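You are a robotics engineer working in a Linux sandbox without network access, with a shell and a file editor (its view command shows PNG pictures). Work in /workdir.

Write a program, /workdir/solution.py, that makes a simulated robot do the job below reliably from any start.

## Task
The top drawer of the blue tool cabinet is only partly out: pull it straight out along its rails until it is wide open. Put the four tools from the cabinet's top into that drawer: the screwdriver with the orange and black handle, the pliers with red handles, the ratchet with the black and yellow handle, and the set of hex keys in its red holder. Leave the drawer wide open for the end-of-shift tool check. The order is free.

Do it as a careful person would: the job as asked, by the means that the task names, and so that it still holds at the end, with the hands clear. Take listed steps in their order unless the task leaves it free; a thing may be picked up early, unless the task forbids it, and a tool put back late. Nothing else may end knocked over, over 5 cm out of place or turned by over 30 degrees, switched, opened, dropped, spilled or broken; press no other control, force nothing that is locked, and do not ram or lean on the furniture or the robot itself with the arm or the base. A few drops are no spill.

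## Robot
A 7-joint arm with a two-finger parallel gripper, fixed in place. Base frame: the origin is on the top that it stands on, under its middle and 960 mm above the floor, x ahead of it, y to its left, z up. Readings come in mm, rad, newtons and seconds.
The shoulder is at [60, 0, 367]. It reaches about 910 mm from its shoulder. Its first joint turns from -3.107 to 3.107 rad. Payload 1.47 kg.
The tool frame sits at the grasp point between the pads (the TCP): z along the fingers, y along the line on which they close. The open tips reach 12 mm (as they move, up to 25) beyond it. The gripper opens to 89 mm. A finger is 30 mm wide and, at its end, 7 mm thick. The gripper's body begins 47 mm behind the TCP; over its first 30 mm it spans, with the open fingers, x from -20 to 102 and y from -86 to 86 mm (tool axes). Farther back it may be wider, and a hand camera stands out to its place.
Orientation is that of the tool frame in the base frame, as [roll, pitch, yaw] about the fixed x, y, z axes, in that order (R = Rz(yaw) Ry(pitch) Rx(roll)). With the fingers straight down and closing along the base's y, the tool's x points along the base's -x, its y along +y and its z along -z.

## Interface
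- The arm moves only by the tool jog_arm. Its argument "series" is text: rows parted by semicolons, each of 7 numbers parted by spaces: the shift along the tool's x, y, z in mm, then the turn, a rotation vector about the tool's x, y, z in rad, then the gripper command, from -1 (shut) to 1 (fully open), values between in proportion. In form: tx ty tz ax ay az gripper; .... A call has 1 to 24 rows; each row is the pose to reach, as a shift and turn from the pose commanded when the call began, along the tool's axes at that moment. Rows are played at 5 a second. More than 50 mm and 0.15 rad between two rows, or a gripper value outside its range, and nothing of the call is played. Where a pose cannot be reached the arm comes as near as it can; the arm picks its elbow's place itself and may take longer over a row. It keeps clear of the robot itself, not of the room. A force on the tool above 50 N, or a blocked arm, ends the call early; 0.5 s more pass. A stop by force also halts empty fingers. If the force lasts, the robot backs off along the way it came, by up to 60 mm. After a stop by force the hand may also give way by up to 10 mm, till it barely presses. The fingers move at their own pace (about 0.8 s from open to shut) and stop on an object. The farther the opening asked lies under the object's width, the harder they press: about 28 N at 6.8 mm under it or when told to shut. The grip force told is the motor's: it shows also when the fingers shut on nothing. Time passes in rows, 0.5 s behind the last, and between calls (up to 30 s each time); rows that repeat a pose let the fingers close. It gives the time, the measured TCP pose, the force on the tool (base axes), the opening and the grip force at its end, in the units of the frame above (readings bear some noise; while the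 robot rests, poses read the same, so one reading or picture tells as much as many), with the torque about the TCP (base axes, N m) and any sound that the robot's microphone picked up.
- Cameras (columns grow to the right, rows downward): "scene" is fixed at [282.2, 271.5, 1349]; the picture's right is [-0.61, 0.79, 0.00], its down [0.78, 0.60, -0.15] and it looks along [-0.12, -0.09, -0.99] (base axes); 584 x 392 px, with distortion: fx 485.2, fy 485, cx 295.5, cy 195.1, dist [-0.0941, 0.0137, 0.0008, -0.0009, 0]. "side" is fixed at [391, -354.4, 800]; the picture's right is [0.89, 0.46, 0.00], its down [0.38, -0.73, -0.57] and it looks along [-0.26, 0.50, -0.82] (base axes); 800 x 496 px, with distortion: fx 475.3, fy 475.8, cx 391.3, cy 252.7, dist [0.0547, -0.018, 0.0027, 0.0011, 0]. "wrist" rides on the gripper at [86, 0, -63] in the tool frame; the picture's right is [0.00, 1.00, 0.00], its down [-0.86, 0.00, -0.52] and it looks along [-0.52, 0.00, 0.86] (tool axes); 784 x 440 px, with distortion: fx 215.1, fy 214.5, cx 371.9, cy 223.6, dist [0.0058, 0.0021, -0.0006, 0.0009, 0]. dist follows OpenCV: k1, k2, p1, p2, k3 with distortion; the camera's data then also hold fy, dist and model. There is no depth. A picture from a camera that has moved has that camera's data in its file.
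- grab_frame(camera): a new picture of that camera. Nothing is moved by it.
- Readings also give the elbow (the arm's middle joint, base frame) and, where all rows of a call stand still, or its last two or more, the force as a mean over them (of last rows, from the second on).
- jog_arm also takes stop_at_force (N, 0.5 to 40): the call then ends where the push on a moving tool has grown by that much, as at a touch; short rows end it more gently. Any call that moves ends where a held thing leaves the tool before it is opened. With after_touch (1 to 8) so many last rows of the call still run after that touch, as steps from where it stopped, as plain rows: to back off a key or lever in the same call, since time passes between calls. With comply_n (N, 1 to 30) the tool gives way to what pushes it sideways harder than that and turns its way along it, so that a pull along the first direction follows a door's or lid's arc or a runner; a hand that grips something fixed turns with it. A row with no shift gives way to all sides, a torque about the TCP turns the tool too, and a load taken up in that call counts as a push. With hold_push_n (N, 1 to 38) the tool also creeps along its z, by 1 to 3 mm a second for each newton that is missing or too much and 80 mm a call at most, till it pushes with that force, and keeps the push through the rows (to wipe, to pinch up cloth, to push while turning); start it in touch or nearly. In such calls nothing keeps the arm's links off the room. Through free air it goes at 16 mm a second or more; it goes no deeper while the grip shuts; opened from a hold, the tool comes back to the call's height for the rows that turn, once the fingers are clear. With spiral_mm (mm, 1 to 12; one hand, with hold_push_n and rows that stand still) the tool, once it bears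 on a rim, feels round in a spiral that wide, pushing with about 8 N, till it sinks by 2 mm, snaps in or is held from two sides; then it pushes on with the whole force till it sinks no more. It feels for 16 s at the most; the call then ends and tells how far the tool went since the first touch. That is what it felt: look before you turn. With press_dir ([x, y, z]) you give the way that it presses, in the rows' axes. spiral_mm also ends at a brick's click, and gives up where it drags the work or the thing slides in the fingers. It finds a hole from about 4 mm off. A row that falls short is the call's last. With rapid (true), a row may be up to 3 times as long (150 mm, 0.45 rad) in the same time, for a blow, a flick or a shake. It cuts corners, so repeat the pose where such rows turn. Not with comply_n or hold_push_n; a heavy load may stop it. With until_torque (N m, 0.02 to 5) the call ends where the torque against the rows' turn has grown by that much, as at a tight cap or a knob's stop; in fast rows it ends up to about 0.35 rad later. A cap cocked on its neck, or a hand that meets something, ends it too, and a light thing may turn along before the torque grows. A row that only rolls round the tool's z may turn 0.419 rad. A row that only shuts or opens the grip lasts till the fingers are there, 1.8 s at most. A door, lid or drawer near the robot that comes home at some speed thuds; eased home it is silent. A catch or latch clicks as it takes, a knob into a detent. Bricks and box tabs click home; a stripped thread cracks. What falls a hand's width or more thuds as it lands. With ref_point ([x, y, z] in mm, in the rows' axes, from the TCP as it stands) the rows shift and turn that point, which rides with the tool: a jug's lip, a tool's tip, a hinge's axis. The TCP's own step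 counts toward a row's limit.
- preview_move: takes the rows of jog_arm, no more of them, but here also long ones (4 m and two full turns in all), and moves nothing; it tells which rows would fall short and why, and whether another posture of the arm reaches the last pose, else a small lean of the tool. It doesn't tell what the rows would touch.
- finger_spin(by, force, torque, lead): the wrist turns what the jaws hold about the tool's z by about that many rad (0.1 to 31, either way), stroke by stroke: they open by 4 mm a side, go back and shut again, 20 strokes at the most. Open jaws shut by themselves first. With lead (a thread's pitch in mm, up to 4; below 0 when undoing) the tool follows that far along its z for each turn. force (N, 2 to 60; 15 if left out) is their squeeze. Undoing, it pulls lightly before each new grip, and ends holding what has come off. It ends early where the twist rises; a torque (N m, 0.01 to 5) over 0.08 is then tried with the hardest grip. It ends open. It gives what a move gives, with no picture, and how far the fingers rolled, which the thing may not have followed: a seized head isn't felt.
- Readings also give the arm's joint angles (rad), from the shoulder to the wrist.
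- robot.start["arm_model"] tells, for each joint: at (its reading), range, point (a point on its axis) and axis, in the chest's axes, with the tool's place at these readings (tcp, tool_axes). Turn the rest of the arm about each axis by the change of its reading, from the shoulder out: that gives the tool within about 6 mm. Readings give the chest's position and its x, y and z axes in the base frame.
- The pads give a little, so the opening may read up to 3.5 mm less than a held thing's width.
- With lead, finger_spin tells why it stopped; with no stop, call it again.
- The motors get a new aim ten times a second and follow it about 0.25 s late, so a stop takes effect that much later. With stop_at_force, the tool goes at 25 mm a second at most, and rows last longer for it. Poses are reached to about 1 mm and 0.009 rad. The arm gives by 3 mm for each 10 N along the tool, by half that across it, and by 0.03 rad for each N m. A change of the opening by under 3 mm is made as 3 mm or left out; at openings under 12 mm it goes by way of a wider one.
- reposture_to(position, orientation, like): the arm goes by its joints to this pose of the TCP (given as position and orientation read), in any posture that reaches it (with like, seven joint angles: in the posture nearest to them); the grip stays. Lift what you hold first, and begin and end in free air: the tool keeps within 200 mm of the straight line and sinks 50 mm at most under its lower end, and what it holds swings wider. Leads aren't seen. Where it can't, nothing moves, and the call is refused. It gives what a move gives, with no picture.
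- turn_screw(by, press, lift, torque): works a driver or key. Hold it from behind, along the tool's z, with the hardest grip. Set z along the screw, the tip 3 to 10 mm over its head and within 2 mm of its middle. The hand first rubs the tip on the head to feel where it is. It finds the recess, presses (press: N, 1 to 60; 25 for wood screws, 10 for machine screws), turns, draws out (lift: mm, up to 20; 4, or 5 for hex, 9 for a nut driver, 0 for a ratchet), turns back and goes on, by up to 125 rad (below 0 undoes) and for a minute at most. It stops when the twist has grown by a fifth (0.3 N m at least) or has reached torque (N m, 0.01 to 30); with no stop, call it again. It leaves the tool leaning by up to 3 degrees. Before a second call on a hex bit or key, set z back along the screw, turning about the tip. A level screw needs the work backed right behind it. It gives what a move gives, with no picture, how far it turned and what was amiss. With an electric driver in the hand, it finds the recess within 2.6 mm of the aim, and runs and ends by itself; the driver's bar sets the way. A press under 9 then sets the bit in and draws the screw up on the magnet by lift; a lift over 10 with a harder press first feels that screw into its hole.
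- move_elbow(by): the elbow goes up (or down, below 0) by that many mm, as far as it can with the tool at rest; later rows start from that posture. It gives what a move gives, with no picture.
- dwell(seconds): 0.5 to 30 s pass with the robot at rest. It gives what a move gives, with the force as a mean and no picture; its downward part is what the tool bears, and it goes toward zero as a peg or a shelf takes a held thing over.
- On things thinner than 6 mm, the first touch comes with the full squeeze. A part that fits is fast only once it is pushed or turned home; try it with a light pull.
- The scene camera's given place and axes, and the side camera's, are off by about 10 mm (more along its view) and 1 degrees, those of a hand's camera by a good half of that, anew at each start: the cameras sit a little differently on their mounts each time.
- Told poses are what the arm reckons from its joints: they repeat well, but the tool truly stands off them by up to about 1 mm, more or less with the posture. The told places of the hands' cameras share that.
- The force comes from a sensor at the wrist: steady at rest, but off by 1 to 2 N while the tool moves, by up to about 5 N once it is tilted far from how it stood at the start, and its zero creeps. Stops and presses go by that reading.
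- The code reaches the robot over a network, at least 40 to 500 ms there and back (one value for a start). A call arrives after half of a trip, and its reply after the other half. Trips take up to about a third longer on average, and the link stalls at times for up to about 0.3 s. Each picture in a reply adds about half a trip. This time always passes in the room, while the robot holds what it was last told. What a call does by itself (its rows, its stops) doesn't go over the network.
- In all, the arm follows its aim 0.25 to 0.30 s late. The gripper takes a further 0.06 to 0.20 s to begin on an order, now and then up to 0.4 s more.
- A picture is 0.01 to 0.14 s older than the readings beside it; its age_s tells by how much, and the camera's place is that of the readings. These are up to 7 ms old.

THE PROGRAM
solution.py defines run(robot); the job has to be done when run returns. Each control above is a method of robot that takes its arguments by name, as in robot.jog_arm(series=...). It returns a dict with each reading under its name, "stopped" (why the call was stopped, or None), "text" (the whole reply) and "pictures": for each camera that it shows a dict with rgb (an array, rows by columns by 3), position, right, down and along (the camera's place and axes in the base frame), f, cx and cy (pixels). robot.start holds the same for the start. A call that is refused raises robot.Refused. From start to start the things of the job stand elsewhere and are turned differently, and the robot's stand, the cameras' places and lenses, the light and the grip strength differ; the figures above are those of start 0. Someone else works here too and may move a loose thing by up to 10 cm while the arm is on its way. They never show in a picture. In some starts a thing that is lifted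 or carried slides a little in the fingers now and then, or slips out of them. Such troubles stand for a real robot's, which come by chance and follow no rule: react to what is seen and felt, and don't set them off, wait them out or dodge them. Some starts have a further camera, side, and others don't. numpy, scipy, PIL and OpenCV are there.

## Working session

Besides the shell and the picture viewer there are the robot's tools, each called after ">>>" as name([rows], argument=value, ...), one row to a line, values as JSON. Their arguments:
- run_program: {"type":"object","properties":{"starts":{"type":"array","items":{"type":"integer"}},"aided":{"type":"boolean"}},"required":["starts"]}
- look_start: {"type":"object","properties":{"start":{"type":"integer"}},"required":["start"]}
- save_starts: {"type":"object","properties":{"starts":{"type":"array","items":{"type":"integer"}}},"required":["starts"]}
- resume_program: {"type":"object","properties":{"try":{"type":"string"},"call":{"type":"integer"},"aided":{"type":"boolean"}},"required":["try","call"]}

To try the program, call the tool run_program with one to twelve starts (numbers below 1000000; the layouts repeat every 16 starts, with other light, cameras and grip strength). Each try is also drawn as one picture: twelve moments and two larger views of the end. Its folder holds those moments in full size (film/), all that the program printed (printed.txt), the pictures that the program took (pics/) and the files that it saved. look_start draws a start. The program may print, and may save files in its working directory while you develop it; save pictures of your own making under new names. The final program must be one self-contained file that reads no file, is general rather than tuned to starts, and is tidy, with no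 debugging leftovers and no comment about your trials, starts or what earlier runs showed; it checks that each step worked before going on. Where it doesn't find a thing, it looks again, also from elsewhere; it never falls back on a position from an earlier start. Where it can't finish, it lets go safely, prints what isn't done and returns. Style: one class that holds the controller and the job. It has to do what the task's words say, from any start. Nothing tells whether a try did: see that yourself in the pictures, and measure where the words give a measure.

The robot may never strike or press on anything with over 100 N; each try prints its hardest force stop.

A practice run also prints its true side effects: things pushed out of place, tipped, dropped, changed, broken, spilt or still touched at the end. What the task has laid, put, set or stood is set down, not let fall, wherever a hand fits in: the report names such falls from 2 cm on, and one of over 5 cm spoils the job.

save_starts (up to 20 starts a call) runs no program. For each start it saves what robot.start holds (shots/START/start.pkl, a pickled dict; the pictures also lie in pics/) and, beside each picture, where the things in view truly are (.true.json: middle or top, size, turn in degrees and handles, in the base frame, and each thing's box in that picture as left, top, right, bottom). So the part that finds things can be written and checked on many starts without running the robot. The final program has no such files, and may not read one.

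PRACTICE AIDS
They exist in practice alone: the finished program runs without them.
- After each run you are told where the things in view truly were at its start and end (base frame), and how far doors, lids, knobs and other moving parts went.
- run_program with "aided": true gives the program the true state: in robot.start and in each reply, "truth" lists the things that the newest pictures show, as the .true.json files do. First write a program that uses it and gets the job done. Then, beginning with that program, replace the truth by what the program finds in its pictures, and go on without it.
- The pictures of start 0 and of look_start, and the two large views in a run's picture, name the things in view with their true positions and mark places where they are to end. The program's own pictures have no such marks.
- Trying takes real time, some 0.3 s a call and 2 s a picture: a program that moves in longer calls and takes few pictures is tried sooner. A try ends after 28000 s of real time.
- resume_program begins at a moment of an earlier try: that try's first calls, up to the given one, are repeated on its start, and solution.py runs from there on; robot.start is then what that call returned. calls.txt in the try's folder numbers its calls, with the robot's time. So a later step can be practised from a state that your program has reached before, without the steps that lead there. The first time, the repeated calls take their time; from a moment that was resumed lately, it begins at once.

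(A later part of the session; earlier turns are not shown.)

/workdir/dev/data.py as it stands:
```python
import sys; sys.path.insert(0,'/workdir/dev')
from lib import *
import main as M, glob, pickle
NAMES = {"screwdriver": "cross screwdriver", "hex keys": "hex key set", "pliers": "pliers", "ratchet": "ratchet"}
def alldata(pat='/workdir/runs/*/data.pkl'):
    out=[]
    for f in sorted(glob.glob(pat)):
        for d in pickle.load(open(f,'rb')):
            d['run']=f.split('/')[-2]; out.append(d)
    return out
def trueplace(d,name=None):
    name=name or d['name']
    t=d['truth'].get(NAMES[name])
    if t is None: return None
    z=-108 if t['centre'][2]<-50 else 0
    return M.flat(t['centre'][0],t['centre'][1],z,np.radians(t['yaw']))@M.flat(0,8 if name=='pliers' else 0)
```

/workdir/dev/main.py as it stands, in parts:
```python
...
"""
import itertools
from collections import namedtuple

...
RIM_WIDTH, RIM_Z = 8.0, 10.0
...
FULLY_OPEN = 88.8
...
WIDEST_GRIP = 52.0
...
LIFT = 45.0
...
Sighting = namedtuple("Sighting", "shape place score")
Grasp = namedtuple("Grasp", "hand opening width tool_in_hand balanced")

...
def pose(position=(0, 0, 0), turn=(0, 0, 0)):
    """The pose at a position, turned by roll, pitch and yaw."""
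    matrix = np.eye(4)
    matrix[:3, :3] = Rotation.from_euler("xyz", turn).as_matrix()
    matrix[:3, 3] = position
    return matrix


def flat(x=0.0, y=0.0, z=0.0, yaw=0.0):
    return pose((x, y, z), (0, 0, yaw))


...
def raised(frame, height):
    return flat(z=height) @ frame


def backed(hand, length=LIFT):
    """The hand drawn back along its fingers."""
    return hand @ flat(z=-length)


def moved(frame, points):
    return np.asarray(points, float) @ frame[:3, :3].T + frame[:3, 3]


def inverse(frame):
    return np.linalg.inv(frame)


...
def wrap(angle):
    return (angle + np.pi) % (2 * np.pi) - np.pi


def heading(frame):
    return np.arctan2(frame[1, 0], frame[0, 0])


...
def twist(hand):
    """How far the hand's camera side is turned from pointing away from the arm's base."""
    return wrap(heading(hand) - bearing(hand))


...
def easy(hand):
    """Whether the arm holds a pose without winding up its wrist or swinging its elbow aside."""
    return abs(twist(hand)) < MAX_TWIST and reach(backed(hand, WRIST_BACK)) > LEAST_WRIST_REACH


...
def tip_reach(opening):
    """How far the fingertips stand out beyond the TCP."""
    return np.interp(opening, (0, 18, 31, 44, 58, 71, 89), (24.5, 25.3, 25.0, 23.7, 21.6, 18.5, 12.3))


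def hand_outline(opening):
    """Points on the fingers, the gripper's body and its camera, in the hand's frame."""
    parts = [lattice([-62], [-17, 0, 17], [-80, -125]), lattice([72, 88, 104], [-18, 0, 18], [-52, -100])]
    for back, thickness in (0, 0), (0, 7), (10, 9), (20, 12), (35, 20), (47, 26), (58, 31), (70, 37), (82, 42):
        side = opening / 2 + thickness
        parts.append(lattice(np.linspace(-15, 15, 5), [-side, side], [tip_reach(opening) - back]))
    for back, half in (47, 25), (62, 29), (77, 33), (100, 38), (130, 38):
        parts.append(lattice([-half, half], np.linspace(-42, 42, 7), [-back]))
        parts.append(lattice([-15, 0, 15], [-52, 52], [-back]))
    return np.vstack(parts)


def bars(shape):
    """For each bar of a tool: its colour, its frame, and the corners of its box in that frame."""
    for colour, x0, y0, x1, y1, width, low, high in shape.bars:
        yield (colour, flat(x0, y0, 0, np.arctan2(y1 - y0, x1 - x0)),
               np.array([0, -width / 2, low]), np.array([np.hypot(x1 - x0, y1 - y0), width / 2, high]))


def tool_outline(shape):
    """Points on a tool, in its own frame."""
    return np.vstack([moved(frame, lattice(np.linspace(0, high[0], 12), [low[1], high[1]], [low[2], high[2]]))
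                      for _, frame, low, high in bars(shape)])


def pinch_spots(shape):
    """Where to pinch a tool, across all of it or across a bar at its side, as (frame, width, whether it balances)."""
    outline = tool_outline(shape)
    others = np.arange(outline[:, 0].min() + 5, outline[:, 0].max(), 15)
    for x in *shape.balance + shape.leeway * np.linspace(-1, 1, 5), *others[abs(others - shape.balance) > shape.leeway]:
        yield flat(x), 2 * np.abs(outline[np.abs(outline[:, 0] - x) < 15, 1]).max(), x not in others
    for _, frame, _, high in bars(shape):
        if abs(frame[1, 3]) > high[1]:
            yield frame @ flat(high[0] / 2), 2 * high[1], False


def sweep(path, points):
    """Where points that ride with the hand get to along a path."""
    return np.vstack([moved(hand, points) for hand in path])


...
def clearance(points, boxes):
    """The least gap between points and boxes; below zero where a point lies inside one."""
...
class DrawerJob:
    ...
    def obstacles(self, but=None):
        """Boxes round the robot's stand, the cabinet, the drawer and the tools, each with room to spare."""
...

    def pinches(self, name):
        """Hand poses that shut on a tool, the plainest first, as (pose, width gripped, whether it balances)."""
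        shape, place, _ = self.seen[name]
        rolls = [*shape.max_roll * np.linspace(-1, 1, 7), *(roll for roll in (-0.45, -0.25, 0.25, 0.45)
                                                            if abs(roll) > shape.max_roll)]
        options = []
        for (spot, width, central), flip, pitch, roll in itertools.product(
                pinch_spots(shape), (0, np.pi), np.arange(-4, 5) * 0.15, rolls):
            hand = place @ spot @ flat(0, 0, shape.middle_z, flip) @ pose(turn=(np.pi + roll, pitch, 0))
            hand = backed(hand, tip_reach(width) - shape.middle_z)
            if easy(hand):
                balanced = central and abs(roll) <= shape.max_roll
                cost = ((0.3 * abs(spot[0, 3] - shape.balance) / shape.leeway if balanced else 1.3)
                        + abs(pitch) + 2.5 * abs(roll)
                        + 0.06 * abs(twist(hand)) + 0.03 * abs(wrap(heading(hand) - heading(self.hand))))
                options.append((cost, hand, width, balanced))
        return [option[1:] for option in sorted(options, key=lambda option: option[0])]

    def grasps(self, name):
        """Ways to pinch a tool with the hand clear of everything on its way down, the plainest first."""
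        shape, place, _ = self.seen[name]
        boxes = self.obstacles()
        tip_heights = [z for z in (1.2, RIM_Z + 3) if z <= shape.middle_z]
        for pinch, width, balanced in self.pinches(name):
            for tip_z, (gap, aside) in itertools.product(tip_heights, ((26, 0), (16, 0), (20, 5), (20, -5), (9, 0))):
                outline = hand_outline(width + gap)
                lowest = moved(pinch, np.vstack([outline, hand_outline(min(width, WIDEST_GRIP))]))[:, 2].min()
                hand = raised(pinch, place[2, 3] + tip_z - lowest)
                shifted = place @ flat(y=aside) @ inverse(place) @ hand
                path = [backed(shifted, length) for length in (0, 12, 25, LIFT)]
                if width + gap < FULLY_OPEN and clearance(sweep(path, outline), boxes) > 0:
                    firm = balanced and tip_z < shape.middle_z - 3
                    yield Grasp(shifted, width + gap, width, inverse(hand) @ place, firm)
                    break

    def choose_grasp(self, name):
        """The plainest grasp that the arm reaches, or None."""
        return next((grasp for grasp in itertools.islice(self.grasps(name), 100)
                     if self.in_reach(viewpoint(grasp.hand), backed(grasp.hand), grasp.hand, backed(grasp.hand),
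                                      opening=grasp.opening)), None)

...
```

```bash
cd /workdir && grep -B12 -A8 "wrong width" runs/031_start16/log.txt | cut -c1-170; cat dev/main.py dev/probe.py > solution.py
```

```text
  67 see hex keys/0 0.53 [ 153. -170.    0.] 94 err 2.4 3.0 -1.5 truez 14.0 tilt 0
  67 see hex keys/1 0.51 [ 169. -153.    0.] 96 err 18.0 -14.4 0.5 truez 14.0 tilt 0
STOW ratchet
  grasp ratchet [37.   5.  38.1] [0.   0.   3.14] open 34 twist -0.6 DRAG
  69 jog_ t184 [363 -93 137] q [-0.1 -0.1 -0.2  2.8 -0.   0.4  0.6] F [0.3 0.1 0.5] w 88.5 
  70 see ratchet/3 0.46 [ 389. -121.    0.] 129 err -0.0 1.1 -0.5 truez 16.0 tilt 0
  grasp ratchet [37.   5.  38.1] [0.   0.   3.14] open 34 twist -0.59 DRAG
  72 jog_ t187 [363 -93 137] q [-0.1 -0.1 -0.2  2.8 -0.   0.4  0.6] F [0.3 0.1 0.8] w 34.3 mean force: [0.31, -0.04, 0.49]
  73 jog_ t188 [362 -95  84] q [-0.1  0.1 -0.2  2.8  0.1  0.2  0.5] F [0.2 0.  0.4] w 34.3 
  74 jog_ t191 [363 -94  38] q [-0.2  0.4 -0.   2.7  0.2  0.   0.4] F [0.2 0.  0.2] w 34.3 
  75 see ratchet/3 0.31 [ 391. -123.    0.] 129 err -3.0 1.2 -0.5 truez 16.0 tilt 0
  76 jog_ t192 [363 -95  41] q [-0.2  0.3 -0.   2.7  0.2  0.   0.4] F [-0.4  0.8  7.5] w 0.0 mean force: [0.05, 0.66, 5.02]
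Looking again: the grip on the ratchet had the wrong width.
  77 dwel t194 [363 -95  41] q [-0.2  0.3 -0.   2.7  0.2  0.   0.4] F [-0.3  0.7  7.3] w 0.0 mean force: [-0.2, 0.58, 7.39]
  78 jog_ t196 [363 -95  41] q [-0.2  0.3 -0.   2.8  0.2  0.   0.4] F [0.3 0.1 0.5] w 17.8 mean force: [0.25, 0.14, 0.97]
  79 jog_ t197 [362 -94  82] q [-0.1  0.2 -0.2  2.8  0.1  0.2  0.5] F [0.2 0.1 0.2] w 17.8 
  80 jog_ t198 [362 -95 121] q [-0.  -0.  -0.3  2.8 -0.   0.4  0.6] F [ 0.  -0.2  0.2] w 17.8 
  81 jog_ t200 [415  -5 221] q [ 0.2 -0.2 -0.2  2.6 -0.   0.8  0. ] F [0.1 0.1 0.3] w 88.9 
  82 see screwdriver/2 0.85 [431.   4.   0.] -110 err -0.6 -0.2 1.5 truez 15.0 tilt 0
  82 see ratchet/3 0.59 [ 387. -120.    0.] 130 err 1.8 -0.5 -0.5 truez 16.0 tilt 0
  83 jog_ t206 [400  70 200] q [ 0.4 -0.2 -0.2  2.7 -0.1  0.7 -0.7] F [ 0.6 -0.1  0.5] w 88.9 
```

>>> run_program(starts=[11,1,2,4,5,6,7,9], aided=true)

```text
start 11: the program ran to its end; ended at 394 s after 166 calls; force stops 0; side effects: none; picture: runs/032_start11/film.png
truly, at the start (base frame, mm): top tool cabinet drawer middle [324.0, 42.0, -88.0], slid to 130.0 (shut 0.0, open 375.0); cross screwdriver middle [424.0, -212.0, 15.0], turned 45.0 degrees; pliers middle [230.0, 29.0, 8.0], turned 134.0 degrees; ratchet middle [200.0, -206.0, 16.0], turned -29.0 degrees; hex key set middle [172.0, -370.0, 14.0], turned 87.0 degrees
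truly, at the end (base frame, mm): top tool cabinet drawer middle [498.0, 215.0, -88.0], slid to 375.0 (shut 0.0, open 375.0); cross screwdriver middle [622.0, 142.0, -93.0], turned -46.0 degrees; top tool cabinet drawer inside top [434.0, 151.0, -108.0], turned 135.0 degrees; pliers middle [474.0, 302.0, -100.0], turned 134.0 degrees; ratchet middle [417.0, 250.0, -92.0], turned -45.0 degrees; hex key set middle [573.0, 92.0, -94.0], turned 134.0 degrees
truly, parts that move: top tool cabinet drawer slides from 0 (shut) to 375 (open) mm: 130 at the start, 130 to 375 on the way, 375 at the end
CAB [328.   44.4] -45.54 mount [-1.1  2.5 12.4] [ 0.03 -0.02  0.01]
Looking again: a move ended early (stopped in row 15: the held thing left the tool; the commanded pose is now the measured one).
slide ratchet True
All four tools lie in the wide open drawer.
cpu 104.6

start 1: the program ran to its end; ended at 234 s after 123 calls; force stops 0; side effects: none; picture: runs/032_start1/film.png
truly, at the start (base frame, mm): top tool cabinet drawer middle [289.0, 6.0, -88.0], slid to 130.0 (shut 0.0, open 375.0); cross screwdriver middle [402.0, -266.0, 15.0], turned -108.0 degrees; pliers middle [234.0, -340.0, 8.0], turned -74.0 degrees; ratchet middle [179.0, -141.0, 16.0], turned 51.0 degrees; hex key set middle [178.0, -431.0, 14.0], turned -39.0 degrees
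truly, at the end (base frame, mm): top tool cabinet drawer middle [462.0, 180.0, -88.0], slid to 375.0 (shut 0.0, open 375.0); cross screwdriver middle [375.0, 214.0, -93.0], turned -45.0 degrees; top tool cabinet drawer inside top [399.0, 116.0, -108.0], turned 135.0 degrees; pliers middle [525.0, 54.0, -100.0], turned -45.0 degrees; ratchet middle [578.0, 111.0, -92.0], turned 136.0 degrees; hex key set middle [424.0, 264.0, -94.0], turned -45.0 degrees
truly, parts that move: top tool cabinet drawer slides from 0 (shut) to 375 (open) mm: 130 at the start, 130 to 375 on the way, 375 at the end; second tool cabinet drawer slides from 0 (shut) to 375 (open) mm: 0 at the start, 0 to 0 on the way, 0 at the end; third tool cabinet drawer slides from 0 (shut) to 375 (open) mm: 0 at the start, 0 to 0 on the way, 0 at the end; fourth tool cabinet drawer slides from 0 (shut) to 375 (open) mm: 0 at the start, 0 to 0 on the way, 0 at the end
CAB [289.3   8.9] -44.61 mount [  1.2   4.  -11.3] [0.45 0.82 0.06]
Looking again: the screwdriver no longer lay where last seen.
All four tools lie in the wide open drawer.
cpu 58.6

start 2: the program ran to its end; ended at 279 s after 147 calls; force stops 0; side effects: none; picture: runs/032_start2/film.png
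truly, at the start (base frame, mm): top tool cabinet drawer middle [360.0, 77.0, -88.0], slid to 130.0 (shut 0.0, open 375.0); cross screwdriver middle [460.0, -176.0, 15.0], turned 45.0 degrees; pliers middle [236.0, 32.0, 8.0], turned -85.0 degrees; ratchet middle [265.0, -233.0, 16.0], turned 119.0 degrees; hex key set middle [279.0, -399.0, 14.0], turned -2.0 degrees
truly, at the end (base frame, mm): top tool cabinet drawer middle [533.0, 250.0, -88.0], slid to 375.0 (shut 0.0, open 375.0); cross screwdriver middle [652.0, 185.0, -93.0], turned -45.0 degrees; top tool cabinet drawer inside top [469.0, 187.0, -108.0], turned 135.0 degrees; pliers middle [594.0, 129.0, -100.0], turned -44.0 degrees; ratchet middle [445.0, 287.0, -92.0], turned 136.0 degrees; hex key set middle [494.0, 336.0, -94.0], turned -45.0 degrees
truly, parts that move: top tool cabinet drawer slides from 0 (shut) to 375 (open) mm: 130 at the start, 130 to 375 on the way, 375 at the end; second tool cabinet drawer slides from 0 (shut) to 375 (open) mm: 0 at the start, 0 to 0 on the way, 0 at the end; third tool cabinet drawer slides from 0 (shut) to 375 (open) mm: 0 at the start, 0 to 0 on the way, 0 at the end; fourth tool cabinet drawer slides from 0 (shut) to 375 (open) mm: 0 at the start, 0 to 0 on the way, 0 at the end
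CAB [359.7  79.5] -44.46 mount [ 3.9 -1.1 -4.2] [-0.12  0.25  0.06]
Looking again: the ratchet no longer lay where last seen.
Looking again: a move ended early (stopped in row 10: the held thing left the tool; the commanded pose is now the measured one).
All four tools lie in the wide open drawer.
cpu 66.3

start 4: the program ran to its end; ended at 243 s after 112 calls; force stops 0; side effects: none; picture: runs/032_start4/film.png
truly, at the start (base frame, mm): top tool cabinet drawer middle [360.0, 77.0, -88.0], slid to 130.0 (shut 0.0, open 375.0); cross screwdriver middle [447.0, -202.0, 15.0], turned -136.0 degrees; top tool cabinet drawer inside top [296.0, 13.0, -108.0], turned 135.0 degrees; pliers middle [268.0, 27.0, 8.0], turned -148.0 degrees; ratchet middle [356.0, -122.0, 16.0], turned -176.0 degrees; hex key set middle [150.0, -235.0, 14.0], turned 60.0 degrees
truly, at the end (base frame, mm): top tool cabinet drawer middle [533.0, 250.0, -88.0], slid to 375.0 (shut 0.0, open 375.0); cross screwdriver middle [604.0, 127.0, -93.0], turned 135.0 degrees; top tool cabinet drawer inside top [470.0, 187.0, -108.0], turned 135.0 degrees; pliers middle [660.0, 180.0, -100.0], turned 136.0 degrees; ratchet middle [499.0, 334.0, -92.0], turned 135.0 degrees; hex key set middle [452.0, 282.0, -94.0], turned 134.0 degrees
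truly, parts that move: top tool cabinet drawer slides from 0 (shut) to 375 (open) mm: 130 at the start, 130 to 375 on the way, 375 at the end; second tool cabinet drawer slides from 0 (shut) to 375 (open) mm: 0 at the start, 0 to 0 on the way, 0 at the end; third tool cabinet drawer slides from 0 (shut) to 375 (open) mm: 0 at the start, 0 to 0 on the way, 0 at the end; fourth tool cabinet drawer slides from 0 (shut) to 375 (open) mm: 0 at the start, 0 to 0 on the way, 0 at the end
CAB [362.8  77.8] -45.29 mount [10.3 -2.2  6.5] [ 0.26 -0.02 -0.05]
All four tools lie in the wide open drawer.
cpu 50.2

start 5: the program ran to its end; ended at 210 s after 113 calls; force stops 0; side effects: none; picture: runs/032_start5/film.png
truly, at the start (base frame, mm): top tool cabinet drawer middle [200.0, 209.0, -88.0], slid to 130.0 (shut 0.0, open 375.0); cross screwdriver middle [453.0, 54.0, 15.0], turned -127.0 degrees; top tool cabinet drawer inside top [200.0, 119.0, -108.0], turned 180.0 degrees; pliers middle [261.0, 80.0, 8.0], turned 40.0 degrees; ratchet middle [400.0, -70.0, 16.0], turned 0.0 degrees; hex key set middle [331.0, -144.0, 14.0], turned 170.0 degrees
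truly, at the end (base frame, mm): top tool cabinet drawer middle [200.0, 454.0, -88.0], slid to 375.0 (shut 0.0, open 375.0); cross screwdriver middle [334.0, 420.0, -93.0], turned 179.0 degrees; top tool cabinet drawer inside top [200.0, 364.0, -108.0], turned 180.0 degrees; pliers middle [335.0, 480.0, -100.0], turned -1.0 degrees; ratchet middle [111.0, 488.0, -92.0], turned 0.0 degrees; hex key set middle [114.0, 418.0, -94.0], turned -180.0 degrees
truly, parts that move: top tool cabinet drawer slides from 0 (shut) to 375 (open) mm: 130 at the start, 130 to 375 on the way, 375 at the end; third tool cabinet drawer slides from 0 (shut) to 375 (open) mm: 0 at the start, 0 to 0 on the way, 0 at the end; fourth tool cabinet drawer slides from 0 (shut) to 375 (open) mm: 0 at the start, 0 to 0 on the way, 0 at the end
CAB [199.6 210.1] 0.28 mount [ 1.9 -4.4 -3.8] [0.11 0.59 0.08]
All four tools lie in the wide open drawer.
cpu 47.4

start 6: the program ran to its end; ended at 213 s after 111 calls; force stops 0; side effects: none; picture: runs/032_start6/film.png
truly, at the start (base frame, mm): top tool cabinet drawer middle [200.0, 159.0, -88.0], slid to 130.0 (shut 0.0, open 375.0); cross screwdriver middle [457.0, -4.0, 15.0], turned 136.0 degrees; pliers middle [207.0, -85.0, 8.0], turned 113.0 degrees; ratchet middle [395.0, -137.0, 16.0], turned -168.0 degrees; hex key set middle [423.0, -262.0, 14.0], turned 171.0 degrees
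truly, at the end (base frame, mm): top tool cabinet drawer middle [200.0, 404.0, -88.0], slid to 375.0 (shut 0.0, open 375.0); cross screwdriver middle [329.0, 439.0, -93.0], turned 180.0 degrees; top tool cabinet drawer inside top [200.0, 314.0, -108.0], turned 180.0 degrees; pliers middle [112.0, 375.0, -100.0], turned 178.0 degrees; ratchet middle [331.0, 369.0, -92.0], turned 180.0 degrees; hex key set middle [113.0, 438.0, -94.0], turned -180.0 degrees
truly, parts that move: top tool cabinet drawer slides from 0 (shut) to 375 (open) mm: 130 at the start, 130 to 375 on the way, 375 at the end; second tool cabinet drawer slides from 0 (shut) to 375 (open) mm: 0 at the start, 0 to 0 on the way, 0 at the end
CAB [199.1 158.9] 0.32 mount [-1.1  2.4  9.4] [-0.29 -0.04 -0.01]
All four tools lie in the wide open drawer.
cpu 49.1

start 7: the program ran to its end; ended at 267 s after 132 calls; force stops 0; side effects: none; picture: runs/032_start7/film.png
truly, at the start (base frame, mm): top tool cabinet drawer middle [360.0, 77.0, -88.0], slid to 130.0 (shut 0.0, open 375.0); cross screwdriver middle [472.0, -191.0, 15.0], turned 41.0 degrees; pliers middle [207.0, -36.0, 8.0], turned 127.0 degrees; ratchet middle [362.0, -196.0, 16.0], turned 49.0 degrees; hex key set middle [133.0, -229.0, 14.0], turned -128.0 degrees
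truly, at the end (base frame, mm): top tool cabinet drawer middle [533.0, 250.0, -88.0], slid to 375.0 (shut 0.0, open 375.0); cross screwdriver middle [652.0, 180.0, -93.0], turned -45.0 degrees; top tool cabinet drawer inside top [469.0, 187.0, -108.0], turned 135.0 degrees; pliers middle [452.0, 290.0, -100.0], turned 136.0 degrees; ratchet middle [602.0, 132.0, -92.0], turned -45.0 degrees; hex key set middle [494.0, 338.0, -94.0], turned -45.0 degrees
truly, parts that move: top tool cabinet drawer slides from 0 (shut) to 375 (open) mm: 130 at the start, 130 to 375 on the way, 375 at the end
CAB [359.4  77.3] -44.74 mount [-1.6 -5.1 -3.6] [0.06 0.28 0.14]
slide pliers True
All four tools lie in the wide open drawer.
cpu 56.7

start 9: the program ran to its end; ended at 210 s after 113 calls; force stops 0; side effects: none; picture: runs/032_start9/film.png
truly, at the start (base frame, mm): top tool cabinet drawer middle [218.0, -64.0, -88.0], slid to 130.0 (shut 0.0, open 375.0); cross screwdriver middle [275.0, -350.0, 15.0], turned 98.0 degrees; pliers middle [25.0, -267.0, 8.0], turned -152.0 degrees; ratchet middle [141.0, -394.0, 16.0], turned 140.0 degrees; hex key set middle [122.0, -541.0, 14.0], turned -66.0 degrees
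truly, at the end (base frame, mm): top tool cabinet drawer middle [392.0, 109.0, -88.0], slid to 375.0 (shut 0.0, open 375.0); cross screwdriver middle [512.0, 35.0, -93.0], turned 135.0 degrees; top tool cabinet drawer inside top [328.0, 45.0, -108.0], turned 135.0 degrees; pliers middle [454.0, -19.0, -100.0], turned -45.0 degrees; ratchet middle [356.0, 190.0, -92.0], turned 135.0 degrees; hex key set middle [307.0, 142.0, -94.0], turned -45.0 degrees
truly, parts that move: top tool cabinet drawer slides from 0 (shut) to 375 (open) mm: 130 at the start, 130 to 375 on the way, 375 at the end
CAB [220.8 -63.1] -45.24 mount [2.  4.3 0.2] [ 0.2  -0.3  -0.17]
All four tools lie in the wide open drawer.
cpu 47.9
```

```bash
cd /workdir/dev && python - <<'E'
s=open('main.py').read()
def rep(a,b,n=1):
    global s
    assert s.count(a)==n,(a,s.count(a))
    s=s.replace(a,b)
i=s.index('def pinch_spots(shape):'); j=s.index('def sweep(')
s=s[:i]+'''def pinch_spots(shape):
    """Where to pinch a tool, across all of it or across one bar at its side."""
    outline = tool_outline(shape)
    central = shape.balance + shape.leeway * np.linspace(-1, 1, 5)
    others = np.arange(outline[:, 0].min() + 5, outline[:, 0].max(), 15)
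    for x in *central, *others[abs(others - shape.balance) > shape.leeway]:
        _, half_width, height = np.abs(outline[abs(outline[:, 0] - x) < 15]).max(0)
        yield Spot(flat(x), 2 * half_width, height, x in central)
    for _, frame, _, (length, half_width, height) in bars(shape):
        if abs(frame[1, 3]) > half_width:
            yield Spot(frame @ flat(length / 2), 2 * half_width, height, False)


'''+s[j:]
rep('''Grasp = namedtuple(''','''Spot = namedtuple("Spot", "frame width height central")
Grasp = namedtuple(''')
i=s.index('    def pinches(self, name):'); j=s.index('    def choose_grasp(')
s=s[:i]+'''    def pinches(self, name):
        """Ways to shut on a tool, the plainest first, as (hand, fingertips' height, width, whether it balances).

        The fingertips go right down to the surface, or else stay just high enough to clear the rim.
        """
        shape, place, _ = self.seen[name]
        steep = [roll for roll in (-0.45, -0.25, 0.25, 0.45) if abs(roll) > shape.max_roll]
        options = []
        for spot, flip, pitch, roll, tip_z in itertools.product(
                pinch_spots(shape), (0, np.pi), np.arange(-4, 5) * 0.15,
                (*shape.max_roll * np.linspace(-1, 1, 7), *steep), (1.2, RIM_Z + 3)):
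            hand = place @ spot.frame @ pose((0, 0, shape.middle_z), (np.pi + roll, pitch, flip))
            hand = backed(hand, tip_reach(spot.width) - shape.middle_z)
            if tip_z < spot.height - 10 and easy(hand):
                balanced = spot.central and roll not in steep and tip_z < shape.middle_z - 3
                cost = ((0.3 * abs(spot.frame[0, 3] - shape.balance) / shape.leeway if balanced else 1.3)
                        + abs(pitch) + 2.5 * abs(roll) + tip_z / 40
                        + 0.06 * abs(twist(hand)) + 0.03 * abs(wrap(heading(hand) - heading(self.hand))))
                options.append((cost, hand, tip_z, spot.width, balanced))
        return [option[1:] for option in sorted(options, key=lambda option: option[0])]

    def grasps(self, name):
        """Ways to pinch a tool with the hand clear of everything on its way down, the plainest first."""
        place, boxes = self.seen[name].place, self.obstacles()
        for pinch, tip_z, width, balanced in self.pinches(name):
            for gap, aside in (26, 0), (16, 0), (20, 5), (20, -5), (9, 0):
                outline = hand_outline(width + gap)
                lowest = moved(pinch, np.vstack([outline, hand_outline(min(width, WIDEST_GRIP))]))[:, 2].min()
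                hand = raised(pinch, place[2, 3] + tip_z - lowest)
                shifted = place @ flat(y=aside) @ inverse(place) @ hand
                path = [backed(shifted, length) for length in (0, 12, 25, LIFT)]
                if width + gap < FULLY_OPEN and clearance(sweep(path, outline), boxes) > 0:
                    yield Grasp(shifted, width + gap, width, inverse(hand) @ place, balanced)
                    break

'''+s[j:]
rep('''def hand_outline(opening):''','''@functools.cache
def hand_outline(opening):''')
rep("import itertools\n","import functools\nimport itertools\n")
open('main.py','w').write(s)
E
cd /workdir; python /tmp/pl.py | head -30;  cat dev/main.py dev/probe.py > solution.py
```

```text
7 0.6729655265808105 [180.58564385  86.67424915] -96.45084601140262
100 2.6994853019714355
   [234.47 132.91  26.37] [0.   0.   1.22] 41 15 False
   [234.09 133.05  26.7 ] [-0.02  0.    1.22] 41 15 False
   [234.84 132.77  26.7 ] [0.02 0.   1.22] 41 15 False
   [233.72 133.19  27.02] [-0.05  0.    1.22] 41 15 False
18 3.3604817390441895
   [188.33 122.24  31.41] [188.33 -17.76  31.41] [-0.    0.4   0.62]
   [190.05 117.85  31.41] [190.05 -22.15  31.41] [-0.    0.4   0.12]
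   [189.46 113.16  31.41] [189.46 -26.84  31.41] [-0.    0.4  -0.38]
hex keys 135 0
0 4.9722511768341064
0 5.0275585651397705
hex keys 150 0
0 6.30462121963501
6 4.618079423904419
   [163.83  70.    31.69] [163.83 -70.    31.69] [-0.   0.6 -0. ]
   [163.83  70.    31.69] [163.83 -30.    31.69] [-0.   0.6 -0. ]
   [163.83 -70.    31.69] [163.83  70.    31.69] [-0.   0.6 -0. ]
hex keys 170 0
18 7.310643196105957
   [188.44  -0.    45.43] [0.45 0.   1.57] 32 6 False
   [188.44  -0.    45.43] [-0.45  0.   -1.57] 32 6 False
   [188.44   0.91  47.3 ] [0.45 0.15 1.57] 32 6 False
   [188.44  -0.91  47.3 ] [-0.45  0.15 -1.57] 32 6 False
46 6.592091798782349
   [179.54  70.    31.41] [179.54 -70.    31.41] [-0.   0.4  0. ]
   [183.83  70.    31.69] [183.83 -70.    31.69] [-0.   0.6 -0. ]
   [182.14  93.37  31.69] [182.14 -46.63  31.69] [-0.   0.6 -0.5]
hex keys 150 100
```

>>> run_program(starts=[8,10,12,13,14,15,16,19], aided=true)

```text
start 8: the program ran to its end; ended at 441 s after 198 calls; force stops 0; side effects: none; picture: runs/033_start8/film.png
truly, at the start (base frame, mm): top tool cabinet drawer middle [200.0, 209.0, -88.0], slid to 130.0 (shut 0.0, open 375.0); cross screwdriver middle [450.0, 100.0, 15.0], turned 90.0 degrees; pliers middle [331.0, 16.0, 8.0], turned -179.0 degrees; ratchet middle [510.0, -69.0, 16.0], turned 91.0 degrees; hex key set middle [199.0, -74.0, 14.0], turned 50.0 degrees
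truly, at the end (base frame, mm): top tool cabinet drawer middle [200.0, 454.0, -88.0], slid to 375.0 (shut 0.0, open 375.0); cross screwdriver middle [334.0, 418.0, -93.0], turned -3.0 degrees; top tool cabinet drawer inside top [200.0, 364.0, -108.0], turned 180.0 degrees; pliers middle [333.0, 497.0, -100.0], turned 180.0 degrees; ratchet middle [111.0, 487.0, -92.0], turned 0.0 degrees; hex key set middle [112.0, 417.0, -94.0], turned 0.0 degrees
truly, parts that move: top tool cabinet drawer slides from 0 (shut) to 375 (open) mm: 130 at the start, 130 to 375 on the way, 375 at the end; second tool cabinet drawer slides from 0 (shut) to 375 (open) mm: 0 at the start, 0 to 0 on the way, 0 at the end
CAB [197.8 208.1] 0.36 mount [  7.   5. -11.] [0.14 0.25 0.06]
Looking again: a move ended early (stopped in row 8: the held thing left the tool; the commanded pose is now the measured one).
Looking again: a move ended early (stopped in row 16: the held thing left the tool; the commanded pose is now the measured one).
Looking again: the fingers met something on their way down to the ratchet.
slide hex keys True
All four tools lie in the wide open drawer.
cpu 126.5

start 10: the program ran to its end; ended at 304 s after 167 calls; force stops 0; side effects: none; picture: runs/033_start10/film.png
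truly, at the start (base frame, mm): top tool cabinet drawer middle [200.0, 209.0, -88.0], slid to 130.0 (shut 0.0, open 375.0); cross screwdriver middle [464.0, -15.0, 15.0], turned 69.0 degrees; pliers middle [213.0, 114.0, 8.0], turned -34.0 degrees; ratchet middle [290.0, -73.0, 16.0], turned 8.0 degrees; hex key set middle [269.0, -164.0, 14.0], turned 140.0 degrees
truly, at the end (base frame, mm): top tool cabinet drawer middle [200.0, 454.0, -88.0], slid to 375.0 (shut 0.0, open 375.0); cross screwdriver middle [338.0, 490.0, -93.0], turned -2.0 degrees; top tool cabinet drawer inside top [200.0, 364.0, -108.0], turned 180.0 degrees; pliers middle [121.0, 484.0, -100.0], turned 0.0 degrees; ratchet middle [335.0, 420.0, -92.0], turned 0.0 degrees; hex key set middle [121.0, 421.0, -94.0], turned 179.0 degrees
truly, parts that move: top tool cabinet drawer slides from 0 (shut) to 375 (open) mm: 130 at the start, 130 to 375 on the way, 375 at the end
CAB [201.5 213.5] -0.44 mount [-0.8  8.4 -2.8] [-0.21 -0.49 -0.15]
slide pliers True
Looking again: the hex keys no longer lay where last seen.
slide hex keys True
All four tools lie in the wide open drawer.
cpu 73.1

start 12: the program ran to its end; ended at 290 s after 124 calls; force stops 0; side effects: none; picture: runs/033_start12/film.png
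truly, at the start (base frame, mm): top tool cabinet drawer middle [200.0, 209.0, -88.0], slid to 130.0 (shut 0.0, open 375.0); cross screwdriver middle [450.0, 100.0, 15.0], turned 90.0 degrees; pliers middle [296.0, 52.0, 8.0], turned -174.0 degrees; ratchet middle [307.0, -58.0, 16.0], turned -19.0 degrees; hex key set middle [462.0, -146.0, 14.0], turned 86.0 degrees
truly, at the end (base frame, mm): top tool cabinet drawer middle [200.0, 454.0, -88.0], slid to 375.0 (shut 0.0, open 375.0); cross screwdriver middle [337.0, 488.0, -93.0], turned 0.0 degrees; top tool cabinet drawer inside top [200.0, 364.0, -108.0], turned -180.0 degrees; pliers middle [339.0, 427.0, -100.0], turned 180.0 degrees; ratchet middle [114.0, 419.0, -92.0], turned 0.0 degrees; hex key set middle [119.0, 491.0, -94.0], turned 180.0 degrees
truly, parts that move: top tool cabinet drawer slides from 0 (shut) to 375 (open) mm: 130 at the start, 130 to 375 on the way, 375 at the end; second tool cabinet drawer slides from 0 (shut) to 375 (open) mm: 0 at the start, 0 to 0 on the way, 0 at the end; third tool cabinet drawer slides from 0 (shut) to 375 (open) mm: 0 at the start, 0 to 0 on the way, 0 at the end
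CAB [200.2 211.8] -0.29 mount [2.  3.8 1. ] [-0.31 -0.47 -0.14]
Looking again: the ratchet no longer lay where last seen.
All four tools lie in the wide open drawer.
cpu 57.4

start 13: the program ran to its end; ended at 303 s after 141 calls; force stops 0; side effects: none; picture: runs/033_start13/film.png
truly, at the start (base frame, mm): top tool cabinet drawer middle [200.0, 209.0, -88.0], slid to 130.0 (shut 0.0, open 375.0); cross screwdriver middle [471.0, 100.0, 15.0], turned 96.0 degrees; pliers middle [355.0, 81.0, 8.0], turned -64.0 degrees; ratchet middle [234.0, -140.0, 16.0], turned 80.0 degrees; hex key set middle [458.0, -148.0, 14.0], turned 159.0 degrees
truly, at the end (base frame, mm): top tool cabinet drawer middle [200.0, 454.0, -88.0], slid to 375.0 (shut 0.0, open 375.0); cross screwdriver middle [336.0, 490.0, -93.0], turned 0.0 degrees; top tool cabinet drawer inside top [200.0, 364.0, -108.0], turned 180.0 degrees; pliers middle [112.0, 339.0, -100.0], turned 0.0 degrees; ratchet middle [114.0, 487.0, -92.0], turned -180.0 degrees; hex key set middle [116.0, 417.0, -94.0], turned 180.0 degrees
truly, parts that move: top tool cabinet drawer slides from 0 (shut) to 375 (open) mm: 130 at the start, 130 to 375 on the way, 375 at the end; third tool cabinet drawer slides from 0 (shut) to 375 (open) mm: 0 at the start, 0 to 0 on the way, 0 at the end; fourth tool cabinet drawer slides from 0 (shut) to 375 (open) mm: 0 at the start, 0 to 0 on the way, 0 at the end
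CAB [199.7 209.9] 0.11 mount [ 1.5 -1.8  3.9] [-0.3   0.55  0.1 ]
Looking again: a move ended early (stopped in row 16: the held thing left the tool; the commanded pose is now the measured one).
All four tools lie in the wide open drawer.
cpu 84.6

start 14: the program ran to its end; ended at 419 s after 199 calls; force stops 0; side effects: none; picture: runs/033_start14/film.png
truly, at the start (base frame, mm): top tool cabinet drawer middle [218.0, -64.0, -88.0], slid to 130.0 (shut 0.0, open 375.0); cross screwdriver middle [318.0, -318.0, 15.0], turned 45.0 degrees; pliers middle [244.0, -177.0, 8.0], turned 161.0 degrees; ratchet middle [41.0, -252.0, 16.0], turned -146.0 degrees; hex key set middle [45.0, -405.0, 14.0], turned 137.0 degrees
truly, at the end (base frame, mm): top tool cabinet drawer middle [392.0, 109.0, -88.0], slid to 375.0 (shut 0.0, open 375.0); cross screwdriver middle [508.0, 40.0, -93.0], turned 135.0 degrees; top tool cabinet drawer inside top [328.0, 45.0, -108.0], turned 135.0 degrees; pliers middle [467.0, -6.0, -100.0], turned 136.0 degrees; ratchet middle [303.0, 145.0, -92.0], turned -45.0 degrees; hex key set middle [358.0, 191.0, -94.0], turned 135.0 degrees
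truly, parts that move: top tool cabinet drawer slides from 0 (shut) to 375 (open) mm: 130 at the start, 128.8 to 375 on the way, 375 at the end
CAB [219.4 -65.5] -44.9 mount [0.4 0.7 8.6] [0.07 0.44 0.14]
Looking again: a move ended early (stopped in row 4: the held thing left the tool; the commanded pose is now the measured one).
Looking again: a move ended early (stopped in row 16: the held thing left the tool; the commanded pose is now the measured one).
Looking again: the fingers met something on their way down to the pliers.
slide pliers True
Looking again: a move ended early (stopped in row 4: the held thing left the tool; the commanded pose is now the measured one).
All four tools lie in the wide open drawer.
cpu 86.6

start 15: the program ran to its end; ended at 466 s after 255 calls; force stops 0; side effects: none; picture: runs/033_start15/film.png
truly, at the start (base frame, mm): top tool cabinet drawer middle [309.0, -200.0, -88.0], slid to 130.0 (shut 0.0, open 375.0); cross screwdriver middle [213.0, -327.0, 15.0], turned 141.0 degrees; pliers middle [196.0, -119.0, 8.0], turned 31.0 degrees; ratchet middle [4.0, -291.0, 16.0], turned -75.0 degrees; hex key set middle [-7.0, -453.0, 14.0], turned 26.0 degrees
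truly, at the end (base frame, mm): top tool cabinet drawer middle [554.0, -200.0, -88.0], slid to 375.0 (shut 0.0, open 375.0); cross screwdriver middle [586.0, -331.0, -93.0], turned 91.0 degrees; top tool cabinet drawer inside top [464.0, -200.0, -108.0], turned 90.0 degrees; pliers middle [596.0, -115.0, -100.0], turned 90.0 degrees; ratchet middle [519.0, -331.0, -92.0], turned -90.0 degrees; hex key set middle [467.0, -205.0, -94.0], turned 90.0 degrees
truly, parts that move: top tool cabinet drawer slides from 0 (shut) to 375 (open) mm: 130 at the start, 130 to 375 on the way, 375 at the end
CAB [ 310.6 -199.5] -89.86 mount [-4.8  2.2 -5.7] [0.64 0.29 0.17]
slide pliers True
Looking again: the hex keys no longer lay where last seen.
Looking again: a move ended early (stopped in row 13: the held thing left the tool; the commanded pose is now the measured one).
Looking again: a move ended early (stopped in row 4: the held thing left the tool; the commanded pose is now the measured one).
Looking again: a move ended early (stopped in row 9: the held thing left the tool; the commanded pose is now the measured one).
slide hex keys True
slide hex keys True
slide hex keys True
Not done: the hex keys lay in the drawer without having been set down properly.
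cpu 94.7

start 16: the program ran to its end; ended at 245 s after 129 calls; force stops 0; side effects: none; picture: runs/033_start16/film.png
truly, at the start (base frame, mm): top tool cabinet drawer middle [200.0, 209.0, -88.0], slid to 130.0 (shut 0.0, open 375.0); cross screwdriver middle [471.0, 94.0, 15.0], turned -112.0 degrees; pliers middle [247.0, 97.0, 8.0], turned -160.0 degrees; ratchet middle [390.0, -120.0, 16.0], turned 129.0 degrees; hex key set middle [259.0, -118.0, 14.0], turned 88.0 degrees
truly, at the end (base frame, mm): top tool cabinet drawer middle [200.0, 454.0, -88.0], slid to 375.0 (shut 0.0, open 375.0); cross screwdriver middle [339.0, 486.0, -93.0], turned -179.0 degrees; top tool cabinet drawer inside top [200.0, 364.0, -108.0], turned 180.0 degrees; pliers middle [340.0, 426.0, -100.0], turned 180.0 degrees; ratchet middle [119.0, 421.0, -92.0], turned -180.0 degrees; hex key set middle [121.0, 491.0, -94.0], turned 180.0 degrees
truly, parts that move: top tool cabinet drawer slides from 0 (shut) to 375 (open) mm: 130 at the start, 130 to 375 on the way, 375 at the end
CAB [201.1 212.1] -0.52 mount [ 0.1 -2.3 11.3] [0.34 0.35 0.11]
Looking again: a move ended early (stopped in row 8: the held thing left the tool; the commanded pose is now the measured one).
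All four tools lie in the wide open drawer.
cpu 53.6

start 19: the program ran to its end; ended at 244 s after 129 calls; force stops 0; side effects: none; picture: runs/033_start19/film.png
truly, at the start (base frame, mm): top tool cabinet drawer middle [200.0, 209.0, -88.0], slid to 130.0 (shut 0.0, open 375.0); cross screwdriver middle [484.0, 53.0, 15.0], turned -97.0 degrees; pliers middle [382.0, 106.0, 8.0], turned -96.0 degrees; ratchet middle [282.0, 33.0, 16.0], turned -90.0 degrees; hex key set middle [448.0, -94.0, 14.0], turned 10.0 degrees
truly, at the end (base frame, mm): top tool cabinet drawer middle [200.0, 454.0, -88.0], slid to 375.0 (shut 0.0, open 375.0); cross screwdriver middle [114.0, 420.0, -100.0], turned 178.0 degrees; top tool cabinet drawer inside top [200.0, 364.0, -108.0], turned 180.0 degrees; pliers middle [339.0, 498.0, -100.0], turned -179.0 degrees; ratchet middle [334.0, 419.0, -92.0], turned 0.0 degrees; hex key set middle [117.0, 492.0, -94.0], turned 0.0 degrees
truly, parts that move: top tool cabinet drawer slides from 0 (shut) to 375 (open) mm: 130 at the start, 130 to 375 on the way, 375 at the end; second tool cabinet drawer slides from 0 (shut) to 375 (open) mm: 0 at the start, 0 to 0 on the way, 0 at the end; third tool cabinet drawer slides from 0 (shut) to 375 (open) mm: 0 at the start, 0 to 0 on the way, 0 at the end
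CAB [201.  213.4] -0.34 mount [ 3.9 -5.6  2.5] [0.6  0.7  0.08]
Looking again: a move ended early (stopped in row 10: the held thing left the tool; the commanded pose is now the measured one).
All four tools lie in the wide open drawer.
cpu 57.1
```

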